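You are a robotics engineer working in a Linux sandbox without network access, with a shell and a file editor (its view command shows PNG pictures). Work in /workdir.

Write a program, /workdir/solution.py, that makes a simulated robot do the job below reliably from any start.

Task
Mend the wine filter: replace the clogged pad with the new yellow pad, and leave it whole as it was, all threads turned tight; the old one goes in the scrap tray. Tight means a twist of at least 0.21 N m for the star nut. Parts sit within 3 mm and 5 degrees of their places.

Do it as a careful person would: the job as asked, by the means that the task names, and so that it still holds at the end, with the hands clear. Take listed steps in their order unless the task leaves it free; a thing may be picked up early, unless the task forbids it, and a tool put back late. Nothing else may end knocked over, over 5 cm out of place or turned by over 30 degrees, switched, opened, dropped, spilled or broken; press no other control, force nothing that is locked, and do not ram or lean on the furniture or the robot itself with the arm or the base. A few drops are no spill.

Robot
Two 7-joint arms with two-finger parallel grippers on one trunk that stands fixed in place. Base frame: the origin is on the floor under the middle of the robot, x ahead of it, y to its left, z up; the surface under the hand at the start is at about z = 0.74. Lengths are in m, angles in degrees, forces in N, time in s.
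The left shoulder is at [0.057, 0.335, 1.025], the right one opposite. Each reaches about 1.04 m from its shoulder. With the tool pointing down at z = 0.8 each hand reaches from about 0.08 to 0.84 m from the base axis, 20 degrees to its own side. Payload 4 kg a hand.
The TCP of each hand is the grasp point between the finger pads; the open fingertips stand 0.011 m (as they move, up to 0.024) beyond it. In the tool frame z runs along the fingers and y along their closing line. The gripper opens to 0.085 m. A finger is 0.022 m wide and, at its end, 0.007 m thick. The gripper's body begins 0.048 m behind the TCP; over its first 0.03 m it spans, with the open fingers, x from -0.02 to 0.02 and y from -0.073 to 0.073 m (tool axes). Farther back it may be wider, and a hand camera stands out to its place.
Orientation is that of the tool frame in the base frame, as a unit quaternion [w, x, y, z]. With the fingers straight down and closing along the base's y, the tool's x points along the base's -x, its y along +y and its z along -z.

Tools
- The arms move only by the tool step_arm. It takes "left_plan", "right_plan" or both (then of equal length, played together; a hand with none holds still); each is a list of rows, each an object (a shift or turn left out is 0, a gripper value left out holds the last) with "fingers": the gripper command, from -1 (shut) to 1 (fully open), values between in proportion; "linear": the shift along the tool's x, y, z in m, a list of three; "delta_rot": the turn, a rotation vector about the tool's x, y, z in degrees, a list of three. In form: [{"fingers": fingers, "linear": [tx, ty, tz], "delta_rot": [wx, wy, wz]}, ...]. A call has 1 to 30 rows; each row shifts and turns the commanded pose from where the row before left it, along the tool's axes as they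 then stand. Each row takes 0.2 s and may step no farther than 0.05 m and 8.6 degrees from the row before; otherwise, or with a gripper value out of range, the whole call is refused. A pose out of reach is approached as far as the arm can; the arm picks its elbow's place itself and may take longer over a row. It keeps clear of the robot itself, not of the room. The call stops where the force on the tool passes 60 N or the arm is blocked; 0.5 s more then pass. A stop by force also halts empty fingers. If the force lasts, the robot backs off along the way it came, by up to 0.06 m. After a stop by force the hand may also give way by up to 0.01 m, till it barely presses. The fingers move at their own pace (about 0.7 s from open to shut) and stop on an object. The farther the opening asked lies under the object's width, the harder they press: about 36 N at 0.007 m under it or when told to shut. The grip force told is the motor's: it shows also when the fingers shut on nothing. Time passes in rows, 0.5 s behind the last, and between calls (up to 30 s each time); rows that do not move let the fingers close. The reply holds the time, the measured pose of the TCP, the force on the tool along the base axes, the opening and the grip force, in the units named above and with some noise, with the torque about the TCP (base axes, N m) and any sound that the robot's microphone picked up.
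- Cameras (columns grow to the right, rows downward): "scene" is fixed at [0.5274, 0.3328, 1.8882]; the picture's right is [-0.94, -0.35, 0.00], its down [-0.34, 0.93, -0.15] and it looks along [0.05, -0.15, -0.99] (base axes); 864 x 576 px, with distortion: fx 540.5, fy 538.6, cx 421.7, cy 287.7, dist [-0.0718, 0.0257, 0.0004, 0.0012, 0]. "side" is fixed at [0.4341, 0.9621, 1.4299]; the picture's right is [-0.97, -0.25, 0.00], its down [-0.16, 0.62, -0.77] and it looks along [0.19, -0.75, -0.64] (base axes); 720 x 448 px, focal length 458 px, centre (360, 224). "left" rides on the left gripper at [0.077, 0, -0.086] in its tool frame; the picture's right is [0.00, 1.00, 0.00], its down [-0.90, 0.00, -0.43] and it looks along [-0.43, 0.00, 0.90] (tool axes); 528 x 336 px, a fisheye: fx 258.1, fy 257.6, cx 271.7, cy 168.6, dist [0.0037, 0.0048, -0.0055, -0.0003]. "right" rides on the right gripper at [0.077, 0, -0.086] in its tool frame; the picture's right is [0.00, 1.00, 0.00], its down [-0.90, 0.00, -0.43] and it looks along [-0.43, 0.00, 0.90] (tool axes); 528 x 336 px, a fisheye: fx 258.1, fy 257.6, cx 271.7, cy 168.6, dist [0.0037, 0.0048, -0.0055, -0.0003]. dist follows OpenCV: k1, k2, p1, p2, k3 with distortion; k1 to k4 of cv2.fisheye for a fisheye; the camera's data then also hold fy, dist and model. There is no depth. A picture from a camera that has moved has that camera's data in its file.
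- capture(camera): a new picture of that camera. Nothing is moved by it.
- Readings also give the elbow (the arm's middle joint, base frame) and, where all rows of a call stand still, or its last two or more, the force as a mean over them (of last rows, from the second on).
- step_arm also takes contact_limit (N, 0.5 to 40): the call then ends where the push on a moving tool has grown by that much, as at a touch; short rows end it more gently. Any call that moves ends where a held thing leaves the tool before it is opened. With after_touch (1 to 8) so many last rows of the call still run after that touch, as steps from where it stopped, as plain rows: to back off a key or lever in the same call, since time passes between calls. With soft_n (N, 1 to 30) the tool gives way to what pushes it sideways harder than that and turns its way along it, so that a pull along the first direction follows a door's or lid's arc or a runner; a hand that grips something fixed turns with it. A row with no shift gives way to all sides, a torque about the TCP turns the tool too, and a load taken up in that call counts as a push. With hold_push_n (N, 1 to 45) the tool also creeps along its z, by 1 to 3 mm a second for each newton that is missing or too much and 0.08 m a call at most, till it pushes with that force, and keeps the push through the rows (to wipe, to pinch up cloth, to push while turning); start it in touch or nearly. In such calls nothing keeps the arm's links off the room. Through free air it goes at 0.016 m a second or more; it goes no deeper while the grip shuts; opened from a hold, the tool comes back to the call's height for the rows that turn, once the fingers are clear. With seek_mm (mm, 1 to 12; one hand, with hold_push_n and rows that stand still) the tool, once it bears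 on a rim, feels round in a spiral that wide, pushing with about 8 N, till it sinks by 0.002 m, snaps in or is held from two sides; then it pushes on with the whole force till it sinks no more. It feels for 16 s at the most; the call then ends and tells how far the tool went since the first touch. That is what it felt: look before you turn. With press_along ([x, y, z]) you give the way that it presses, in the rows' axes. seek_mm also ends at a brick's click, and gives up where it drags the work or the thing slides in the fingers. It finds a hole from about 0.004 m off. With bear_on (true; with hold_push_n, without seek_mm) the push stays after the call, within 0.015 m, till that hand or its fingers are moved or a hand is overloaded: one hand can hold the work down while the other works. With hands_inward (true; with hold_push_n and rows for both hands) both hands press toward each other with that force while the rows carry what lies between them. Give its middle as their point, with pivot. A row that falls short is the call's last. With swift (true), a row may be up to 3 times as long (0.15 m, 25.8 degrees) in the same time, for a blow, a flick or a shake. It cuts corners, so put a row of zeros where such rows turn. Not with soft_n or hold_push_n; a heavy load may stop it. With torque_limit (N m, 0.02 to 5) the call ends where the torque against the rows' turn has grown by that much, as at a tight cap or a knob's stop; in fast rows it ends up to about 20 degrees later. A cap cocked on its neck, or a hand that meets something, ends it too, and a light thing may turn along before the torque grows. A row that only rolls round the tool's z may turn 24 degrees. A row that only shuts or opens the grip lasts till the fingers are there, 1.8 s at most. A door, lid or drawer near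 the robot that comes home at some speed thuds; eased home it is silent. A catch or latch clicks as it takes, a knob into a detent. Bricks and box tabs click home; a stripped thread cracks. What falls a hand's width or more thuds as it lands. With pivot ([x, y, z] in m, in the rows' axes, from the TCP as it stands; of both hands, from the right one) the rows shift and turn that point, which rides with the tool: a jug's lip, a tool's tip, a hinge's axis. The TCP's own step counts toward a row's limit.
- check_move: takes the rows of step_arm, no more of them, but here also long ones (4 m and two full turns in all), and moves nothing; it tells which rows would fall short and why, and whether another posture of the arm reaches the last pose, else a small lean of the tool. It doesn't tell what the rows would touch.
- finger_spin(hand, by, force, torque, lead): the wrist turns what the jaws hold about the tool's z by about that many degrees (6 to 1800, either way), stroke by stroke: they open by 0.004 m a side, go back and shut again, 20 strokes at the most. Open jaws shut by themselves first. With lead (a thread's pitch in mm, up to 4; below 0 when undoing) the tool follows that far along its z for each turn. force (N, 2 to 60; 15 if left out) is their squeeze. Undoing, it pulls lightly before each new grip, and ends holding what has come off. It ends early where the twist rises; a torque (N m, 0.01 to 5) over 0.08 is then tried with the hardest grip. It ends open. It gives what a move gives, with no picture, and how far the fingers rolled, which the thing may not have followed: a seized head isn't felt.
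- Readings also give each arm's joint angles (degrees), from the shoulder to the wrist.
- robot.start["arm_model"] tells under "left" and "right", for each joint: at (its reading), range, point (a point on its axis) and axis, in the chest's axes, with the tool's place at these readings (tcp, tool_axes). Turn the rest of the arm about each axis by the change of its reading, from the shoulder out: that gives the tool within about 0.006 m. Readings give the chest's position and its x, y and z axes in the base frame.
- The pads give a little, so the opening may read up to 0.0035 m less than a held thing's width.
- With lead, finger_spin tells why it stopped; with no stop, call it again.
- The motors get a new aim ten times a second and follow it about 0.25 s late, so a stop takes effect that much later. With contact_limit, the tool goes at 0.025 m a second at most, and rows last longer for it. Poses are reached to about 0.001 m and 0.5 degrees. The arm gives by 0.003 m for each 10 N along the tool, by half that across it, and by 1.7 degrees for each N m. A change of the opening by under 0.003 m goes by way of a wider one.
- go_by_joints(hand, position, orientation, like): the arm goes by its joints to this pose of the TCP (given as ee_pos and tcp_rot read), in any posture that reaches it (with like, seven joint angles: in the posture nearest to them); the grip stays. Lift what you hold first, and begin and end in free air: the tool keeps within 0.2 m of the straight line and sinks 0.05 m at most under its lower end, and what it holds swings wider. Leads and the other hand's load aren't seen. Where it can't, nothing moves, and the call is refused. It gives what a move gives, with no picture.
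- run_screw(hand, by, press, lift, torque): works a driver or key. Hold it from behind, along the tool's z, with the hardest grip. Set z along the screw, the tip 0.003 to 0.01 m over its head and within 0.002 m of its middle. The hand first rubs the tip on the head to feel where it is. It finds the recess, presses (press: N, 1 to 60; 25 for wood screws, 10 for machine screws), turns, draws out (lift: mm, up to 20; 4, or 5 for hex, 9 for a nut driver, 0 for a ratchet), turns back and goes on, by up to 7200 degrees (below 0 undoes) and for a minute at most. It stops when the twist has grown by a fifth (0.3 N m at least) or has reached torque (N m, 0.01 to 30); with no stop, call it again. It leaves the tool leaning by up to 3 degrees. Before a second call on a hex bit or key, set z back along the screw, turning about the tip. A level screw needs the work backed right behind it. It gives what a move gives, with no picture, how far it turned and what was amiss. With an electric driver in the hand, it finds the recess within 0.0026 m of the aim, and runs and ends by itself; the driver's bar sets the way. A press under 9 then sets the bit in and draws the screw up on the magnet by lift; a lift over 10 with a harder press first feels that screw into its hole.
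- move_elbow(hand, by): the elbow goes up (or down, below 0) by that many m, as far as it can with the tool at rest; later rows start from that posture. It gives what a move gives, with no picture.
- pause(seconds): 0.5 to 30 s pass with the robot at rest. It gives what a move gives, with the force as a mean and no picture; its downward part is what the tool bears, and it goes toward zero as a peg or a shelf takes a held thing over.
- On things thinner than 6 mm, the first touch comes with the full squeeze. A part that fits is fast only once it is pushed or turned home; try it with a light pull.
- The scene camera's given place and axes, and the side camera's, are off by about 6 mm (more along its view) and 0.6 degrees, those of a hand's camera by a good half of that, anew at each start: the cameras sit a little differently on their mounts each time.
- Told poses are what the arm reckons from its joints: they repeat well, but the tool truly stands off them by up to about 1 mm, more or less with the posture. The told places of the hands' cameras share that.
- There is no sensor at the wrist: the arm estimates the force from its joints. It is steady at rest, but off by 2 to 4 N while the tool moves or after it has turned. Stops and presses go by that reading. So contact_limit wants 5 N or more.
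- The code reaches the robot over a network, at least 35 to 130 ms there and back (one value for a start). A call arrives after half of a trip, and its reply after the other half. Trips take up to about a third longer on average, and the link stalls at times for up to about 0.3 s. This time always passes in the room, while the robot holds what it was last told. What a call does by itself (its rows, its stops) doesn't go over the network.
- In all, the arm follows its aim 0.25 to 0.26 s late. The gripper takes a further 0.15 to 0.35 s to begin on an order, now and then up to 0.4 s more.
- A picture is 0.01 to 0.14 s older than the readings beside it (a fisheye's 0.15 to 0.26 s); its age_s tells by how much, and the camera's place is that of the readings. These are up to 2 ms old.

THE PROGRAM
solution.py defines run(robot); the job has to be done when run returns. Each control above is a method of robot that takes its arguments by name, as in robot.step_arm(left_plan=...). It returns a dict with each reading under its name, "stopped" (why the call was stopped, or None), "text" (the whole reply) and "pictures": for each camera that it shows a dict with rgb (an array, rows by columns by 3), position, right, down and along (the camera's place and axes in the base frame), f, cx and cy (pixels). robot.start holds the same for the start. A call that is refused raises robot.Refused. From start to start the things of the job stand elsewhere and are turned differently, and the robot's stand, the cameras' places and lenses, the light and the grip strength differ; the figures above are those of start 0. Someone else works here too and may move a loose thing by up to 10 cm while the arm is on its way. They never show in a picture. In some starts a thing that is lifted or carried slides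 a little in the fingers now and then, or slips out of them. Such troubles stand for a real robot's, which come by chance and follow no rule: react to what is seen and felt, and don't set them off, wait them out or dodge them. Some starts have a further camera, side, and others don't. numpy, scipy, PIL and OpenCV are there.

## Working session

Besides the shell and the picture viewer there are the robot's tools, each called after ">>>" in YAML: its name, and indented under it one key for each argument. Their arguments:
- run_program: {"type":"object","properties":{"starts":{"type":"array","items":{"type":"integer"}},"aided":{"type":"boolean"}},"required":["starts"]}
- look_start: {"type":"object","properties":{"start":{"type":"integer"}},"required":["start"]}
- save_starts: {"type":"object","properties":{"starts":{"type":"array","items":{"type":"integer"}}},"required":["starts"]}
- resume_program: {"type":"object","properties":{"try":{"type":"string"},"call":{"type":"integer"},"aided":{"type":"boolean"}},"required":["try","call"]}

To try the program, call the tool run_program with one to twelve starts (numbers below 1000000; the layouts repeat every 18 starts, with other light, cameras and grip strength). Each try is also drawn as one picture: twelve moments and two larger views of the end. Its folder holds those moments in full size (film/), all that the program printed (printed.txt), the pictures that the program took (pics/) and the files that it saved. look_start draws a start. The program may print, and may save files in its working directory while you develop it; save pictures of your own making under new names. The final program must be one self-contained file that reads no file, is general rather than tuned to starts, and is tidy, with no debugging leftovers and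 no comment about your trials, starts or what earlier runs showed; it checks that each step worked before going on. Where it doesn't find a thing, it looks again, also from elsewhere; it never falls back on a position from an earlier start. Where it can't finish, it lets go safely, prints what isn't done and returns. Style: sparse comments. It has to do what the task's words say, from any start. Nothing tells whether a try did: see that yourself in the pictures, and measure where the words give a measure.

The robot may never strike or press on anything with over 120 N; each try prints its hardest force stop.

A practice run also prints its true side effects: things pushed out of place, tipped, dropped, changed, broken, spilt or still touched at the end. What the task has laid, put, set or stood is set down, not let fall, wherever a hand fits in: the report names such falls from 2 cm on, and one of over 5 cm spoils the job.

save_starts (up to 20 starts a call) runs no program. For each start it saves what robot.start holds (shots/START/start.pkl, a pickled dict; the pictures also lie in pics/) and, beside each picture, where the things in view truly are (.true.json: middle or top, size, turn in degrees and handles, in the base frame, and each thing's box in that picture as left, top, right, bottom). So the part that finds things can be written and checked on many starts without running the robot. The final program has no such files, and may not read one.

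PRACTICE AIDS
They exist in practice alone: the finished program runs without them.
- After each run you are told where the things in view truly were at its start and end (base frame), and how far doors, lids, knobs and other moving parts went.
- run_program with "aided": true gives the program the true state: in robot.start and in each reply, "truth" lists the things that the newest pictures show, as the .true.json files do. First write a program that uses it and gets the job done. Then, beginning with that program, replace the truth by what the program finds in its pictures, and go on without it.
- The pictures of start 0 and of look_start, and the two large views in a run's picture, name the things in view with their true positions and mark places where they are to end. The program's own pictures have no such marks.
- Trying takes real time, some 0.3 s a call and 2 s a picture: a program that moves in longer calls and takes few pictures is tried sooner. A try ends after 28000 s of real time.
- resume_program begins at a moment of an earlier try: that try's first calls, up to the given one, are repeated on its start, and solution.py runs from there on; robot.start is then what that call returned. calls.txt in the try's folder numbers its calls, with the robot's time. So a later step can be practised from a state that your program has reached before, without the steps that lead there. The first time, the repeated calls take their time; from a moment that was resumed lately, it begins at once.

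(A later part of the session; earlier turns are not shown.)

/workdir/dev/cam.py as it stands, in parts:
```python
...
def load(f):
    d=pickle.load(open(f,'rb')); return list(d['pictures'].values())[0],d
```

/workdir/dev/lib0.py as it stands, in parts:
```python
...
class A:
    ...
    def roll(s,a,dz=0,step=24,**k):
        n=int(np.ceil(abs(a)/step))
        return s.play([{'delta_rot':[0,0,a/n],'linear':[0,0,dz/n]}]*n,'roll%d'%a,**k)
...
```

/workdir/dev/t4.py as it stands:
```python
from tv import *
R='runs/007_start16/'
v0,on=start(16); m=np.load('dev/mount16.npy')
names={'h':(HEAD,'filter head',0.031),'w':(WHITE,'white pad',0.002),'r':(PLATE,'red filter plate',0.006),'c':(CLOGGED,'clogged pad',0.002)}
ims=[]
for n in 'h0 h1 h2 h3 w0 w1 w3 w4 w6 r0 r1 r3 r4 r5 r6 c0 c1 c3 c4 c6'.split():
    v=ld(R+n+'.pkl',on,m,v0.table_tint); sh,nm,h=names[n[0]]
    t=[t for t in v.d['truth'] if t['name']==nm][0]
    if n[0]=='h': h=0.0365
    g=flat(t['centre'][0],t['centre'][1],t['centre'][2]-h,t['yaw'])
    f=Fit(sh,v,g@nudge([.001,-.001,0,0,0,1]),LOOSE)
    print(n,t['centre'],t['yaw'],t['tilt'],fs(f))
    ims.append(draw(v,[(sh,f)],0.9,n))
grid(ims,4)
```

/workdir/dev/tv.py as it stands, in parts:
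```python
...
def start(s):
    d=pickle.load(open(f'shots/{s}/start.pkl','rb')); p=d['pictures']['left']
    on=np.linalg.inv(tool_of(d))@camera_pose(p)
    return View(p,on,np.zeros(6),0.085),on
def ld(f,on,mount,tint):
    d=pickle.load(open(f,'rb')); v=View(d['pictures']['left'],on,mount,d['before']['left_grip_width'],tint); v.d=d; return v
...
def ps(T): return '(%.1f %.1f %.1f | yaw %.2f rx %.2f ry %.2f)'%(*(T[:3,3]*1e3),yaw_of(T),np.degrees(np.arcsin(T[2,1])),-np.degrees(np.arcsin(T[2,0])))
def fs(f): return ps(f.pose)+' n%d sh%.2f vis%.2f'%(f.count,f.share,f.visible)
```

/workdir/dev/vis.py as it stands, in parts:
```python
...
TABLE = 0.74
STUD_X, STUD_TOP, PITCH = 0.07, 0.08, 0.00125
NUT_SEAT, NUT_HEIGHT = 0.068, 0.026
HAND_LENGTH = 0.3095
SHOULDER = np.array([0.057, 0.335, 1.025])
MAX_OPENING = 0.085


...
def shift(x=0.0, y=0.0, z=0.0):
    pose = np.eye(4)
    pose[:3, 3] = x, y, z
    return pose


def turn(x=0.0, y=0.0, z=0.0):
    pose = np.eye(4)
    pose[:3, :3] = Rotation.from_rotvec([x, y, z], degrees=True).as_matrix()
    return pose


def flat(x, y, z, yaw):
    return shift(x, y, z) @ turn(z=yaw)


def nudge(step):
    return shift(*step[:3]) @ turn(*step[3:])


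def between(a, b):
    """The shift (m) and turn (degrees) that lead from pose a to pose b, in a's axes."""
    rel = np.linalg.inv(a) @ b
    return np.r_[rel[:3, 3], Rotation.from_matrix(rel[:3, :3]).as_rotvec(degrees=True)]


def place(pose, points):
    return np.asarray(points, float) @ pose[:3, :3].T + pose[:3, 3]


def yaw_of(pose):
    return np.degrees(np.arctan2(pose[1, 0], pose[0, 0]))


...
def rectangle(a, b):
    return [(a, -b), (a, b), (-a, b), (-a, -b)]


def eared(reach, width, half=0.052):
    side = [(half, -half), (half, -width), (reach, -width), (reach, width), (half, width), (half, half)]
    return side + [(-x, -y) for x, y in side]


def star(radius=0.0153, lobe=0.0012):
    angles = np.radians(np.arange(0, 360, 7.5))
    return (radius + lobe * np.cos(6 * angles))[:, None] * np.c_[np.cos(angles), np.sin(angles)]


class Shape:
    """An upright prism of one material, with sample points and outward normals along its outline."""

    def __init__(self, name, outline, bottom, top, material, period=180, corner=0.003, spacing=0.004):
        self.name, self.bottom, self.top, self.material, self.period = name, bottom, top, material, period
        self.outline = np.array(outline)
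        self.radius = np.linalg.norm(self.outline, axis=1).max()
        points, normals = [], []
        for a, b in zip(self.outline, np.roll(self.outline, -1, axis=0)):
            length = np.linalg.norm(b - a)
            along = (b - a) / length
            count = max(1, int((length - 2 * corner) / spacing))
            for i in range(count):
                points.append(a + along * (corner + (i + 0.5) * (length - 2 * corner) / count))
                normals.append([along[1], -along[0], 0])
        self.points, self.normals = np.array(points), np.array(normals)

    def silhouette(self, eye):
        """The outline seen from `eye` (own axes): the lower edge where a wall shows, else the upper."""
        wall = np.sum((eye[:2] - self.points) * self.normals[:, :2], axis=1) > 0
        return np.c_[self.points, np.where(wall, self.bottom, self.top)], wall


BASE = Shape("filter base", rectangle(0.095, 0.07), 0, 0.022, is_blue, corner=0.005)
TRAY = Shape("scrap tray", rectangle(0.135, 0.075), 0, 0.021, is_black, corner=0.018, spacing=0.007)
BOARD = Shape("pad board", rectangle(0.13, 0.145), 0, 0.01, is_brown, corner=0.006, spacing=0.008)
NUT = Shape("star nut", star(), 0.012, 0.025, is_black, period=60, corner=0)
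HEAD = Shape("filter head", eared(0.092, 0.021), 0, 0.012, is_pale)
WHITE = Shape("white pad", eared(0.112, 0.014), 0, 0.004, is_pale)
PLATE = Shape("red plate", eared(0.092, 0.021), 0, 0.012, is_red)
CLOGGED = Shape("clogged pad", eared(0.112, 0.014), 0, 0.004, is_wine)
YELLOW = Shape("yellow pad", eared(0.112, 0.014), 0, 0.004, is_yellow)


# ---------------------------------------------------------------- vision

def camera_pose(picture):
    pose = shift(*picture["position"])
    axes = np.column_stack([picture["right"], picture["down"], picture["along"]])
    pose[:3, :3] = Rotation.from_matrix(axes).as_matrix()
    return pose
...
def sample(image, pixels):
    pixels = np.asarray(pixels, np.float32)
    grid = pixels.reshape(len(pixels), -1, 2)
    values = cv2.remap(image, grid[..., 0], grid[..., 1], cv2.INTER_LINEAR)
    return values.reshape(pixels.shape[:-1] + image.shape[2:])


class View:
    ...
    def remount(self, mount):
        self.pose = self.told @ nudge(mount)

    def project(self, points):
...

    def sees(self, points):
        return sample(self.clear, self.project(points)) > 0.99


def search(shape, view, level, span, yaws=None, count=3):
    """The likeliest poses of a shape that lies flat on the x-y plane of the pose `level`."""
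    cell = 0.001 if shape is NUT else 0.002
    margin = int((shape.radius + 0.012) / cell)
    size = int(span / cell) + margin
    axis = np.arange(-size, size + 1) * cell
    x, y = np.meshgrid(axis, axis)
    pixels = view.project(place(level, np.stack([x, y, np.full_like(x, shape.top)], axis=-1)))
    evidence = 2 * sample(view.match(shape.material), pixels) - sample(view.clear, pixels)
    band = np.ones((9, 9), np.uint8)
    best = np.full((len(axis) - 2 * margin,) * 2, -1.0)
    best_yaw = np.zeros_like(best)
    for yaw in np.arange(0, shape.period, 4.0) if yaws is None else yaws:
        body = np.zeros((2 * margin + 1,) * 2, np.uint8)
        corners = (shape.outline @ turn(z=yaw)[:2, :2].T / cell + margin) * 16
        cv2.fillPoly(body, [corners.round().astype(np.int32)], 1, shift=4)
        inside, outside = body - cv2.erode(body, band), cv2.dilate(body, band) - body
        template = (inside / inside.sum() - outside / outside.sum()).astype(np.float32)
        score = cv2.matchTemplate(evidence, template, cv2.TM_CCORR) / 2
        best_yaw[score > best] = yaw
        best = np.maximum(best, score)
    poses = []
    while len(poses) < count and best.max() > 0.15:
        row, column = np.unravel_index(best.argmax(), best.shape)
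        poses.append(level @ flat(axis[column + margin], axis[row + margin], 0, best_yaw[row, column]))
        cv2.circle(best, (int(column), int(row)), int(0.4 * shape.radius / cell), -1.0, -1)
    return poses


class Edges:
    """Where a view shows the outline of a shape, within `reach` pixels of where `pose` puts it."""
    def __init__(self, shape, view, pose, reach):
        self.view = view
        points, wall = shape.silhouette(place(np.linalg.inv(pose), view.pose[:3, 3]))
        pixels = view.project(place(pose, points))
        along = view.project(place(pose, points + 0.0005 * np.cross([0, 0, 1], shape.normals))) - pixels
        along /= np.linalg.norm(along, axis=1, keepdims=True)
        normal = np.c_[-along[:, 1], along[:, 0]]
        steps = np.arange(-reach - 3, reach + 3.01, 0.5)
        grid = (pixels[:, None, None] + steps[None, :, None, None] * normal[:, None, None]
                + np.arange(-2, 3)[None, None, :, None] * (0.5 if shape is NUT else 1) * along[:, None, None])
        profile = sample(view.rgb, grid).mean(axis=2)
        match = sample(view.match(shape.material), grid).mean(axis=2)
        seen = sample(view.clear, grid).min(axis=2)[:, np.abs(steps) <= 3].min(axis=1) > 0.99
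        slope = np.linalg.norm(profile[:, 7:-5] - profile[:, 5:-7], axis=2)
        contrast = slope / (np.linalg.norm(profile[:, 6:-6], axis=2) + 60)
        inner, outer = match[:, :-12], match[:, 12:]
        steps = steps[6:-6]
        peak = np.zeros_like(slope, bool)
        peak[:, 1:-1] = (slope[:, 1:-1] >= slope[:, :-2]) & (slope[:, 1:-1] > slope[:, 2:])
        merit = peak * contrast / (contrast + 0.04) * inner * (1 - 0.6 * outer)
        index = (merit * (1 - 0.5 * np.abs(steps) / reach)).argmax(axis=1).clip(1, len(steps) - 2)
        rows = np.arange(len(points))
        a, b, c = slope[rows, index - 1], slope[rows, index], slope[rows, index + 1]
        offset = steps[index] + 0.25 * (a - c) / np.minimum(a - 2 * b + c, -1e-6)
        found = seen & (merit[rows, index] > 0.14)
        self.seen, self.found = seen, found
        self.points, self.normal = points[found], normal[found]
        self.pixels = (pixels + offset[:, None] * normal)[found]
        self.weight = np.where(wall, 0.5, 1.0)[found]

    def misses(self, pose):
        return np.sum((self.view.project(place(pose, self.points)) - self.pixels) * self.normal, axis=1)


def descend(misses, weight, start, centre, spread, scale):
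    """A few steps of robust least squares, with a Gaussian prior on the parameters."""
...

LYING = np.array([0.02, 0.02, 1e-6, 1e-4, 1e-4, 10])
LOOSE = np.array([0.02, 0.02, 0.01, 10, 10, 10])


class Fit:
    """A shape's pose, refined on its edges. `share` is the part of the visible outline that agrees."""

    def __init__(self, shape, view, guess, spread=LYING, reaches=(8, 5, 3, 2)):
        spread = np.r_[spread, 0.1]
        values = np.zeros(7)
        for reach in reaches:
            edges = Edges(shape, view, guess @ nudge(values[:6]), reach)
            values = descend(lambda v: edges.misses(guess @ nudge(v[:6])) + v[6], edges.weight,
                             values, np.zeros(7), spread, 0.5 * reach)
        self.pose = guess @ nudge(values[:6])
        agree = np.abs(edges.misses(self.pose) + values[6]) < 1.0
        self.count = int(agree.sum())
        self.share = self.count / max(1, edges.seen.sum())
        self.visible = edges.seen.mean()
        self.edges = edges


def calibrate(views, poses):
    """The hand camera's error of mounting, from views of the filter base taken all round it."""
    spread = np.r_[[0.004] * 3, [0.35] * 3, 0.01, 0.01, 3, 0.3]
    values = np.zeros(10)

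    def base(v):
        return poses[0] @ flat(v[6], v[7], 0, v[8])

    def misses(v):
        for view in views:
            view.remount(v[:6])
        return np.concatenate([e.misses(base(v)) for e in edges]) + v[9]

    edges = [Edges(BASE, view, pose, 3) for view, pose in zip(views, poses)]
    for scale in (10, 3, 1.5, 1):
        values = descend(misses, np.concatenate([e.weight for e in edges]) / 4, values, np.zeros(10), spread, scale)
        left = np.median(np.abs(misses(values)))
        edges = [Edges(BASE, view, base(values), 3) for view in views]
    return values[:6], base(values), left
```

View /workdir/pics/m.png

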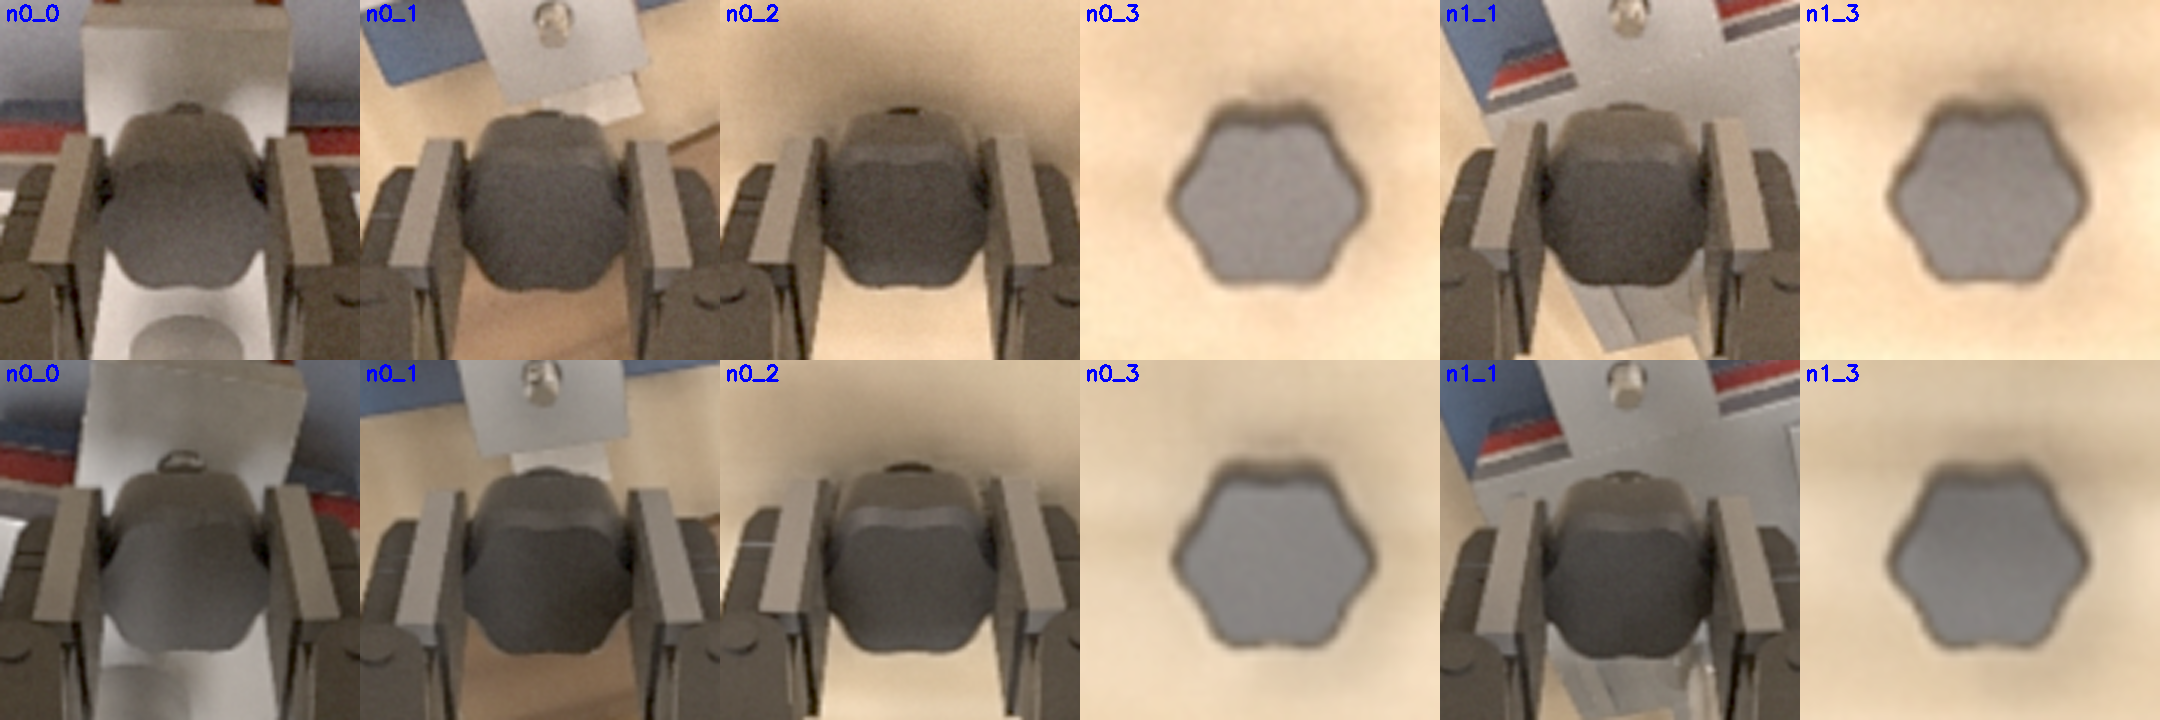

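```bash
cd /workdir && cat > dev/t6.py <<'E'
from tv import *
import vis
def hexstar(flat_,lobe):
    pts=[]
    for a in range(0,360,60):
        for d,r in ((-5,lobe-0.0003),(5,lobe-0.0003),(30,flat_)):
            pts.append(r*np.array([np.cos(np.radians(a+d)),np.sin(np.radians(a+d))]))
    return np.array(pts)
for fl,lo,bot,top in ((0.0141,0.0165,0.012,0.025),(0.0141,0.0165,0.010,0.024),(0.0141,0.0165,0.008,0.024),(0.0141,0.0165,0.010,0.026)):
  N=Shape('n',star((fl+lo)/2,(lo-fl)/2),bot,top,is_black,period=60,corner=0); vis.NUT=N
  print(fl,lo,bot,top)
  for s in (16,0):
    v0,on=start(s); m=np.load(f'dev/mount{s}.npy')
    for n in ('n0_1','n0_2','n0_3','n1_1','n1_3'):
      v=ld(f'runs/006_start{s}/{n}.pkl',on,m,v0.table_tint)
      T=[t for t in v.d['truth'] if t['name']=='star nut']; t=min(T,key=lambda t:np.linalg.norm(np.array(t['centre'][:2])-v.tool[:2,3]))
      g=flat(*t['centre'][:2],t['centre'][2]-0.013,t['yaw'])
      fs_=[Fit(N,v,g@turn(z=a),LYING*[.2,.2,1,1,1,1],(4,3,2)) for a in (0,30)]
      f=max(fs_,key=lambda f:f.count); e=f.edges.misses(f.pose)
      print('  ',s,n,'d',(f.pose[:3,3]-g[:3,3])*1e3,'yaw %.1f'%between(g,f.pose)[5],f.count,'sh%.2f'%f.share,'mean %.2f rms %.2f'%(e.mean(),e.std()))
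E
python3 dev/t6.py
cat > dev/t7.py <<'E'
from tv import *
for s in (16,0,11,5):
    v0,on=start(s); R=f'runs/008_start{s}/'; M=np.load(f'dev/mount{s}.npy')
    V=[ld(R+f'v{j}.pkl',on,np.zeros(6),v0.table_tint) for j in range(7)]
    c=[t for t in V[0].d['truth'] if t['name']=='filter head'][0]
    g=flat(*c['centre'][:2],TABLE,c['yaw'])
    print(s,M*[1e3,1e3,1e3,1,1,1])
    for sub in ([0,1,2],[0,1,2,3],[5,1,3],[0,4,2,6],[5,4,2,6],range(7)):
        W=[V[i] for i in sub]
        for v in W: v.remount(np.zeros(6))
        P=[Fit(BASE,v,g,LOOSE*[1,1,.5,.03,.03,1]).pose for v in W]
        P[0]=flat(*P[0][:2,3],TABLE,yaw_of(P[0]))
        m,b,left=calibrate(W,P)
        pts=place(np.linalg.inv(on),[[0,0,0.02],[0.1,0,0.02],[0,0,0.12]])
        d=(place(on@nudge(m),pts)-place(on@nudge(M),pts))*1e3
        print('  ',list(sub),m*[1e3,1e3,1e3,1,1,1],'left %.2f'%left,d.ravel().round(1))
E
python3 dev/t7.py
```

```text
0.0141 0.0165 0.012 0.025
   16 n0_1 d [ 0.5   0.72 -0.  ] yaw 29.8 26 sh0.96 mean 0.19 rms 0.44
   16 n0_2 d [ 0.18  0.52 -0.  ] yaw 29.2 16 sh0.57 mean 0.08 rms 0.23
   16 n0_3 d [ 0.29  0.49 -0.  ] yaw 30.1 48 sh1.00 mean 0.02 rms 0.24
   16 n1_1 d [-0.1  -0.16 -0.  ] yaw 29.2 21 sh0.81 mean 0.22 rms 0.60
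   16 n1_3 d [-0.79  0.79 -0.  ] yaw 30.2 48 sh1.00 mean 0.11 rms 0.29
   0 n0_1 d [-0.81  1.69 -0.  ] yaw 31.7 23 sh0.85 mean 0.16 rms 0.43
   0 n0_2 d [ 0.44  1.41 -0.  ] yaw 30.4 13 sh0.50 mean 0.00 rms 0.16
   0 n0_3 d [-0.03  1.27 -0.  ] yaw 30.1 48 sh1.00 mean 0.05 rms 0.22
   0 n1_1 d [ 0.23  2.05 -0.  ] yaw 30.2 23 sh0.85 mean -0.04 rms 0.59
   0 n1_3 d [-0.42  0.69 -0.  ] yaw 30.2 48 sh1.00 mean 0.06 rms 0.20
0.0141 0.0165 0.01 0.024
   16 n0_1 d [ 0.96  1.54 -0.  ] yaw 29.9 26 sh0.93 mean 0.16 rms 0.54
   16 n0_2 d [ 1.12  0.38 -0.  ] yaw 29.8 15 sh0.54 mean 0.09 rms 0.27
   16 n0_3 d [ 0.73  0.48 -0.  ] yaw 30.1 48 sh1.00 mean 0.03 rms 0.25
   16 n1_1 d [ 0.27  0.79 -0.  ] yaw 29.1 21 sh0.78 mean 0.27 rms 0.61
   16 n1_3 d [-0.36  0.77 -0.  ] yaw 30.2 48 sh1.00 mean 0.11 rms 0.32
   0 n0_1 d [-0.56  2.67 -0.  ] yaw 31.6 21 sh0.72 mean 0.17 rms 0.62
   0 n0_2 d [1.46 1.44 0.  ] yaw 30.0 13 sh0.48 mean 0.10 rms 0.45
   0 n0_3 d [ 0.42  1.26 -0.  ] yaw 30.0 48 sh1.00 mean 0.05 rms 0.23
   0 n1_1 d [1.43 1.38 0.  ] yaw 2.6 12 sh0.46 mean 0.11 rms 0.86
   0 n1_3 d [ 0.02  0.7  -0.  ] yaw 30.2 48 sh1.00 mean 0.06 rms 0.22
0.0141 0.0165 0.008 0.024
   16 n0_1 d [ 0.88  1.49 -0.  ] yaw 29.5 21 sh0.75 mean 0.35 rms 0.53
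   16 n0_2 d [1.08 0.41 0.  ] yaw 29.7 14 sh0.48 mean -0.03 rms 0.20
   16 n0_3 d [ 0.94  0.48 -0.  ] yaw 30.1 48 sh1.00 mean 0.17 rms 0.31
   16 n1_1 d [ 0.58  0.48 -0.  ] yaw 31.9 18 sh0.64 mean 0.06 rms 0.49
   16 n1_3 d [-0.23  0.77 -0.  ] yaw 30.3 47 sh0.98 mean 0.28 rms 0.42
   0 n0_1 d [-0.65  2.53  0.  ] yaw 30.5 18 sh0.64 mean 0.07 rms 0.56
   0 n0_2 d [1.45 1.43 0.  ] yaw 30.4 12 sh0.43 mean -0.01 rms 0.14
   0 n0_3 d [ 0.61  1.27 -0.  ] yaw 30.1 48 sh1.00 mean 0.22 rms 0.31
   0 n1_1 d [1.17 0.65 0.  ] yaw 34.2 11 sh0.41 mean -0.07 rms 0.59
   0 n1_3 d [ 0.19  0.71 -0.  ] yaw 30.2 48 sh1.00 mean 0.20 rms 0.28
0.0141 0.0165 0.01 0.026
   16 n0_1 d [-0.25  0.01 -0.  ] yaw 28.4 17 sh0.61 mean 0.42 rms 0.50
   16 n0_2 d [-0.78  0.46 -0.  ] yaw 29.4 13 sh0.48 mean 0.00 rms 0.18
   16 n0_3 d [ 0.25  0.5  -0.  ] yaw 30.0 48 sh1.00 mean 0.29 rms 0.31
   16 n1_1 d [-0.52 -1.09 -0.  ] yaw 30.2 16 sh0.59 mean 0.17 rms 0.75
   16 n1_3 d [-1.    0.79 -0.  ] yaw 30.2 45 sh0.94 mean 0.40 rms 0.44
   0 n0_1 d [-1.42  0.94 -0.  ] yaw 29.1 18 sh0.67 mean 0.30 rms 0.53
   0 n0_2 d [-0.57  1.44 -0.  ] yaw 30.2 12 sh0.44 mean 0.02 rms 0.19
   0 n0_3 d [-0.14  1.27 -0.  ] yaw 30.0 48 sh1.00 mean 0.34 rms 0.33
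   0 n1_1 d [-0.44  1.37 -0.  ] yaw 28.3 18 sh0.67 mean 0.44 rms 0.56
   0 n1_3 d [-0.53  0.69 -0.  ] yaw 30.2 48 sh1.00 mean 0.34 rms 0.31
16 [ 2.62  0.7  -8.53 -0.49  0.22 -0.51]
   [0, 1, 2] [ 3.14  1.73 -7.72 -0.23 -0.02 -0.03] left 0.13 [-0.8 -0.2  0.6 -0.8  0.7  0.2 -0.4 -0.2  0.6]
   [0, 1, 2, 3] [ 3.62  1.9  -7.39 -0.17 -0.06 -0.22] left 0.13 [-1.   0.2  0.9 -1.   0.9  0.4 -0.5  0.   0.9]
   [5, 1, 3] [ 3.66  2.37 -7.22 -0.11 -0.   -0.45] left 0.14 [-1.4  0.5  1.  -1.4  0.8  0.3 -0.7  0.2  1. ]
   [0, 4, 2, 6] [ 2.5   1.94 -6.97 -0.13  0.09  0.05] left 0.14 [-1.1 -0.7  1.3 -1.1  0.3  0.7 -0.5 -0.5  1.4]
   [5, 4, 2, 6] [ 2.45  2.31 -6.85 -0.06  0.13 -0.1 ] left 0.16 [-1.4 -0.5  1.4 -1.4  0.2  0.6 -0.7 -0.4  1.4]
   [0, 1, 2, 3, 4, 5, 6] [ 2.81  1.93 -6.9  -0.13  0.12 -0.28] left 0.13 [-1.2 -0.1  1.4 -1.2  0.3  0.8 -0.6 -0.1  1.4]
0 [-0.89 -0.03 -6.41  0.1   0.05  0.13]
   [0, 1, 2] [-0.96 -0.71 -5.61  0.04  0.1   0.05] left 0.14 [ 0.2  0.1  0.9  0.2 -0.1  1.   0.   0.1  0.9]
   [0, 1, 2, 3] [-0.86 -0.87 -5.52  0.01  0.07  0.1 ] left 0.13 [0.2 0.1 1.  0.2 0.  1.2 0.  0.1 1. ]
   [5, 1, 3] [-0.58 -0.76 -5.6   0.01  0.03  0.04] left 0.11 [ 0.1  0.3  0.9  0.1  0.2  1.1 -0.   0.2  0.9]
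   [0, 4, 2, 6] [-0.39 -0.1  -5.28  0.2  -0.02  0.06] left 0.14 [-0.2  0.4  1.2 -0.2  0.3  1.  -0.1  0.2  1.2]
   [5, 4, 2, 6] [-0.23  0.08 -5.27  0.23 -0.06  0.08] left 0.13 [-0.4  0.4  1.1 -0.4  0.5  0.9 -0.1  0.2  1.1]
   [0, 1, 2, 3, 4, 5, 6] [-0.55 -0.29 -5.17  0.15 -0.03  0.21] left 0.13 [-0.2  0.1  1.3 -0.2  0.3  1.2 -0.1  0.1  1.3]
11 [ 1.47  2.12 -0.18  0.14 -0.04  0.33]
   [0, 1, 2] [ 2.01  1.29  0.64 -0.01 -0.05 -0.03] left 0.12 [ 0.1  0.7  0.9  0.1  0.1  1.2 -0.1  0.4  0.9]
   [0, 1, 2, 3] [1.57 1.65 0.54 0.06 0.01 0.11] left 0.14 [-0.   0.3  0.8 -0.  -0.1  0.9 -0.2  0.2  0.8]
   [5, 1, 3] [ 2.    0.96  0.26 -0.09 -0.06  0.12] left 0.10 [0.4 0.6 0.6 0.4 0.3 1.  0.  0.4 0.6]
   [0, 4, 2, 6] [ 1.77  1.4   1.18  0.04 -0.01  0.08] left 0.15 [-0.1  0.5  1.4 -0.1  0.   1.6 -0.3  0.3  1.4]
   [5, 4, 2, 6] [1.74 1.44 0.81 0.04 0.01 0.05] left 0.13 [ 0.   0.5  1.1  0.   0.   1.2 -0.1  0.3  1.1]
   [0, 1, 2, 3, 4, 5, 6] [ 1.76  1.66  0.71  0.08 -0.03  0.16] left 0.14 [-0.1  0.4  0.9 -0.1  0.1  1.  -0.2  0.3  0.9]
5 [ 0.24  2.72 -5.59 -0.27  0.06 -0.21]
   [0, 1, 2] [ 0.64  2.99 -4.3  -0.11 -0.07 -0.04] left 0.12 [-0.5  0.   1.3 -0.5  0.4  1.  -0.2 -0.   1.3]
   [0, 1, 2, 3] [ 1.    3.05 -4.37 -0.1  -0.11 -0.16] left 0.12 [-0.5  0.4  1.2 -0.5  0.6  0.9 -0.2  0.1  1.2]
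   [5, 1, 3] [ 1.33  3.28 -4.23 -0.06 -0.15 -0.19] left 0.11 [-0.7  0.6  1.3 -0.7  0.8  0.9 -0.3  0.3  1.3]
   [0, 4, 2, 6] [ 0.16  2.83 -4.3  -0.14  0.    0.01] left 0.14 [-0.4 -0.3  1.3 -0.4  0.1  1.1 -0.2 -0.2  1.3]
   [5, 4, 2, 6] [ 0.55  3.45 -4.09 -0.02 -0.09  0.08] left 0.14 [-0.9 -0.1  1.4 -0.9  0.4  0.9 -0.4 -0.2  1.4]
   [0, 1, 2, 3, 4, 5, 6] [ 0.74  3.02 -4.27 -0.1  -0.07 -0.12] left 0.13 [-0.5  0.2  1.3 -0.5  0.4  1.  -0.2  0.   1.3]
```

```bash
cd /workdir && python3 - <<'E'
import re
s=open('dev/vis.py').read()
s=s.replace('''STUD_X, STUD_TOP, PITCH = 0.07, 0.08, 0.00125
NUT_SEAT, NUT_HEIGHT = 0.068, 0.026
HAND_LENGTH = 0.3095
SHOULDER = np.array([0.057, 0.335, 1.025])
MAX_OPENING = 0.085
''','''TRAY_FLOOR, RAIL_TOP = 0.004, 0.022
STUD_X, STUD_TOP, PITCH = 0.07, 0.08, 0.00125
SHOULDER = np.array([0.057, 0.335, 1.025])
HAND_LENGTH, REACH, MAX_OPENING = 0.3095, 0.715, 0.085
''')
a=s.index('class Shape:'); b=s.index('# ---------------------------------------------------------------- vision')
s=s[:a]+'''class Shape:
    """An upright prism of one material, with sample points and outward normals along its outline."""

    def __init__(self, name, outline, bottom, top, material, period=180, corner=0.003, spacing=0.004, share=0.6):
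        self.name, self.bottom, self.top, self.material = name, bottom, top, material
        self.period, self.least_share = period, share
        self.outline = np.array(outline)
        self.radius = np.linalg.norm(self.outline, axis=1).max()
        self.small = self.radius < 0.03
        points, normals = [], []
        for a, b in zip(self.outline, np.roll(self.outline, -1, axis=0)):
            length = np.linalg.norm(b - a)
            along = (b - a) / length
            count = max(1, int((length - 2 * corner) / spacing))
            for i in range(count):
                points.append(a + along * (corner + (i + 0.5) * (length - 2 * corner) / count))
                normals.append([along[1], -along[0], 0])
        self.points, self.normals = np.array(points), np.array(normals)

    def silhouette(self, eye):
        """The outline seen from `eye` (own axes): the lower edge where a wall shows, else the upper."""
        wall = np.sum((eye[:2] - self.points) * self.normals[:, :2], axis=1) > 0
        return np.c_[self.points, np.where(wall, self.bottom, self.top)], wall


class Part(Shape):
    """A part of the filter: its height in the stack, where the TCP holds it and its width there."""

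    def __init__(self, *shape, seat, hold, width, **options):
        super().__init__(*shape, **options)
        self.seat, self.hold, self.width = seat, hold @ DOWN, width


DOWN = turn(y=180)
PAD, SLAB = eared(0.112, 0.014), eared(0.092, 0.021)
BASE = Shape("filter base", rectangle(0.095, 0.07), 0, 0.022, is_blue, corner=0.005, share=0.4)
TRAY = Shape("scrap tray", rectangle(0.135, 0.075), 0, 0.021, is_black, corner=0.018, spacing=0.007)
BOARD = Shape("pad board", rectangle(0.13, 0.145), 0, 0.01, is_brown, corner=0.006, spacing=0.008)
CLOGGED = Part("clogged pad", PAD, 0, 0.004, is_wine, seat=0.036, hold=shift(0.097, 0, 0.021), width=0.028)
YELLOW = Part("yellow pad", PAD, 0, 0.004, is_yellow, seat=0.036, hold=shift(0.097, 0, 0.021), width=0.028)
PLATE = Part("red plate", SLAB, 0, 0.012, is_red, seat=0.040, hold=shift(0.078, 0, 0.024), width=0.042, share=0.5)
WHITE = Part("white pad", PAD, 0, 0.004, is_pale, seat=0.052, hold=shift(0.106, 0, 0.021), width=0.028)
HEAD = Part("filter head", SLAB, 0.012, 0.012, is_pale, seat=0.056, hold=flat(0, 0, 0.046, 90), width=0.03)
NUTS = [Part(name, star(), 0.012, 0.025, is_black, seat=0.068, hold=shift(z=0.031), width=0.0285,
             period=60, corner=0) for name in ("first star nut", "second star nut")]


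'''+s[b:]
s=s.replace('0.001 if shape is NUT else 0.002','0.001 if shape.small else 0.002').replace('0.5 if shape is NUT else 1','0.5 if shape.small else 1')
s=s.replace('''    def sees(self, points):
        return sample(self.clear, self.project(points)) > 0.99
''','''    def hide(self, shape, pose):
        """Leave out what a thing at this pose covers."""
        cover = np.zeros(self.clear.shape, np.uint8)
        for z in (0, shape.top):
            rim = np.c_[shape.points + 0.002 * shape.normals[:, :2], np.full(len(shape.points), z)]
            cv2.fillPoly(cover, [self.project(place(pose, rim)).round().astype(np.int32)], 1)
        self.clear = self.clear * (1 - cv2.dilate(cover, np.ones((3, 3), np.uint8)))
        self.matches = {}
''')
a=s.index('LYING = ')
s=s[:a]+'''LYING = np.array([0.02, 0.02, 1e-6, 1e-4, 1e-4, 10])
LEVEL = np.array([0.02, 0.02, 0.01, 0.3, 0.3, 10])
LOOSE = np.array([0.02, 0.02, 0.01, 10, 10, 10])


class Fit:
    """A shape's pose, refined on its edges. `share` is the part of the visible outline that agrees."""

    def __init__(self, shape, view, guess, spread=LYING, reaches=(8, 5, 3, 2)):
        spread = np.r_[spread, 0.1]
        values = np.zeros(7)
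        for reach in reaches[1:] if shape.small else reaches:
            edges = Edges(shape, view, guess @ nudge(values[:6]), reach)
            if len(edges.points) < 6:
                break
            values = descend(lambda v: edges.misses(guess @ nudge(v[:6])) + v[6], edges.weight,
                             values, np.zeros(7), spread, 0.5 * reach)
        self.pose = guess @ nudge(values[:6])
        self.count = int(np.sum(np.abs(edges.misses(self.pose) + values[6]) < 1.0)) if len(edges.points) else 0
        self.share = self.count / max(1, edges.seen.sum())
        self.good = self.share >= shape.least_share and self.count >= (12 if shape.small else 24)
        self.edges = edges


def calibrate(views, bases):
    """The hand camera's error of mounting, from views of the closed filter taken all round it."""
    origin = flat(*bases[0][:2, 3], TABLE, yaw_of(bases[0]))
    spread = np.r_[[0.005] * 3, [0.4] * 3, 0.01, 0.01, 3, 0.001, 0.001, 1, 0.15, 0.15, 0.001]
    values = np.zeros(len(spread))

    def poses(v):
        base = origin @ flat(v[6], v[7], 0, v[8])
        return (BASE, base @ shift(z=v[14]), v[12]), (HEAD, base @ flat(v[9], v[10], HEAD.seat, v[11]), v[13])

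    def misses(v):
        for view in views:
            view.remount(v[:6])
        return np.concatenate([e.misses(pose) + bias for shape, pose, bias in poses(v) for e in edges[shape]])

    edges = {BASE: [Edges(BASE, view, base, 3) for view, base in zip(views, bases)], HEAD: []}
    for scale in (10, 3, 1.5, 1, 0.7):
        weight = np.concatenate([np.where(e.weight < 1, 0.1, 1) for e in edges[BASE] + edges[HEAD]])
        values = descend(misses, weight, values, np.zeros(len(spread)), spread, scale)
        scatter = np.median(np.abs(misses(values)))
        if scale < 10:
            edges = {shape: [Edges(shape, view, pose, 3) for view in views] for shape, pose, _ in poses(values)}
    return values[:6], origin @ flat(values[6], values[7], 0, values[8]), scatter
'''
open('dev/vis.py','w').write(s)
t=open('dev/tv.py').read().replace("+' n%d sh%.2f vis%.2f'%(f.count,f.share,f.visible)","+' n%d sh%.2f'%(f.count,f.share)")
open('dev/tv.py','w').write(t)
E
sed -i 's/P\[0\]=flat.*/pass/' dev/t7.py; python3 dev/t7.py; python3 dev/t4.py | head -4
```

```text
16 [ 2.62  0.7  -8.53 -0.49  0.22 -0.51]
   [0, 1, 2] [ 2.74  1.09 -9.3  -0.45  0.06 -0.01] left 0.15 [ 0.  -0.5 -0.8  0.1  0.4 -0.9  0.1 -0.3 -0.8]
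   [0, 1, 2, 3] [ 2.31  1.17 -8.85 -0.4   0.29 -0.53] left 0.17 [-0.1 -0.1 -0.4 -0.1 -0.2 -0.5  0.  -0.1 -0.4]
   [5, 1, 3] [ 2.53  1.5  -9.22 -0.38  0.26 -0.59] left 0.16 [-0.2  0.  -0.8 -0.2 -0.1 -1.  -0.   0.  -0.8]
   [0, 4, 2, 6] [ 3.2   1.5  -9.68 -0.4   0.03 -0.22] left 0.20 [-0.1  0.  -1.3 -0.1  0.6 -1.4  0.1 -0.1 -1.3]
   [5, 4, 2, 6] [ 3.07  1.69 -9.43 -0.34  0.13 -0.5 ] left 0.20 [-0.2  0.2 -1.  -0.2  0.3 -1.3  0.   0.1 -1. ]
   [0, 1, 2, 3, 4, 5, 6] [ 2.82  1.45 -9.13 -0.37  0.17 -0.47] left 0.18 [-0.2  0.  -0.7 -0.2  0.2 -0.9 -0.  -0.  -0.7]
0 [-0.89 -0.03 -6.41  0.1   0.05  0.13]
   [0, 1, 2] [-1.62 -0.44 -6.75  0.01  0.22  0.11] left 0.15 [ 0.3 -0.3 -0.3  0.3 -0.5 -0.1  0.2 -0.1 -0.3]
   [0, 1, 2, 3] [-1.54 -0.51 -6.4   0.01  0.19  0.11] left 0.15 [ 0.3 -0.3  0.1  0.3 -0.5  0.3  0.1 -0.1  0.1]
   [5, 1, 3] [-1.02  0.01 -6.33  0.1   0.08  0.13] left 0.14 [-0.1 -0.1  0.1 -0.1 -0.1  0.1 -0.1 -0.   0.1]
   [0, 4, 2, 6] [-0.65  0.19 -7.05  0.11  0.01  0.08] left 0.20 [ 0.1  0.2 -0.7  0.1  0.1 -0.7  0.1  0.1 -0.7]
   [5, 4, 2, 6] [-0.46  0.54 -6.98  0.17 -0.05  0.17] left 0.15 [-0.1  0.2 -0.7 -0.1  0.3 -0.8 -0.   0.1 -0.7]
   [0, 1, 2, 3, 4, 5, 6] [-0.84  0.15 -6.43  0.13  0.01  0.21] left 0.17 [-0.1 -0.1 -0.1 -0.1  0.1 -0.1 -0.  -0.1 -0.1]
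11 [ 1.47  2.12 -0.18  0.14 -0.04  0.33]
   [0, 1, 2] [ 1.52  1.37 -0.43 -0.07 -0.05  0.31] left 0.16 [ 0.4  0.  -0.2  0.4 -0.   0.2  0.1 -0.  -0.2]
   [0, 1, 2, 3] [ 1.21  1.77 -0.16  0.05  0.03  0.26] left 0.16 [ 0.1 -0.1  0.   0.1 -0.2  0.2 -0.  -0.   0. ]
   [5, 1, 3] [ 1.32  1.62 -0.45 -0.    0.01  0.31] left 0.13 [ 0.3 -0.  -0.2  0.3 -0.1  0.   0.1  0.  -0.2]
   [0, 4, 2, 6] [ 1.88  1.48  0.91  0.07 -0.11  0.33] left 0.21 [-0.   0.2  1.2 -0.   0.3  1.3 -0.1  0.1  1.2]
   [5, 4, 2, 6] [ 1.75  1.51  0.8   0.08 -0.07  0.3 ] left 0.18 [ 0.   0.2  1.1  0.   0.2  1.2 -0.1  0.1  1.1]
   [0, 1, 2, 3, 4, 5, 6] [ 1.6   1.77  0.49  0.11 -0.08  0.41] left 0.19 [-0.   0.   0.7 -0.   0.2  0.8 -0.  -0.   0.7]
5 [ 0.24  2.72 -5.59 -0.27  0.06 -0.21]
   [0, 1, 2] [ 0.2   3.09 -5.77 -0.19  0.01 -0.  ] left 0.15 [-0.1 -0.2 -0.2 -0.1  0.1 -0.4  0.  -0.1 -0.2]
   [0, 1, 2, 3] [ 0.08  2.97 -5.65 -0.21  0.12 -0.31] left 0.15 [-0.1  0.  -0.1 -0.1 -0.2 -0.2  0.   0.  -0.1]
   [5, 1, 3] [ 0.52  3.5  -5.2  -0.08  0.01 -0.23] left 0.14 [-0.5  0.2  0.3 -0.5  0.2 -0.1 -0.2  0.1  0.3]
   [0, 4, 2, 6] [ 0.28  3.08 -7.03 -0.31 -0.02  0.01] left 0.20 [ 0.2 -0.2 -1.5  0.2  0.2 -1.4  0.2 -0.2 -1.5]
   [5, 4, 2, 6] [ 0.45  3.48 -6.5  -0.21 -0.1   0.17] left 0.20 [-0.2 -0.3 -1.1 -0.2  0.4 -1.2 -0.1 -0.3 -1.1]
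   [0, 1, 2, 3, 4, 5, 6] [ 0.58  3.32 -5.92 -0.17 -0.04 -0.15] left 0.17 [-0.2  0.1 -0.4 -0.2  0.3 -0.6 -0.   0.  -0.4]
h0 [0.61, 0.186, 0.832] -96.0 0 (608.3 186.2 796.7 | yaw -96.27 rx 1.68 ry 0.23) n81 sh0.83
h1 [0.61, 0.186, 0.89] -96.0 0 (609.6 186.7 854.2 | yaw -95.87 rx 0.24 ry 0.17) n76 sh0.92
h2 [0.36, 0.201, 0.777] -90.0 0 (360.4 201.3 740.5 | yaw -89.49 rx 0.32 ry 0.42) n77 sh0.93
h3 [0.36, 0.201, 0.776] -90.0 0 (360.4 201.7 738.7 | yaw -89.62 rx -1.02 ry -0.17) n121 sh0.99
```

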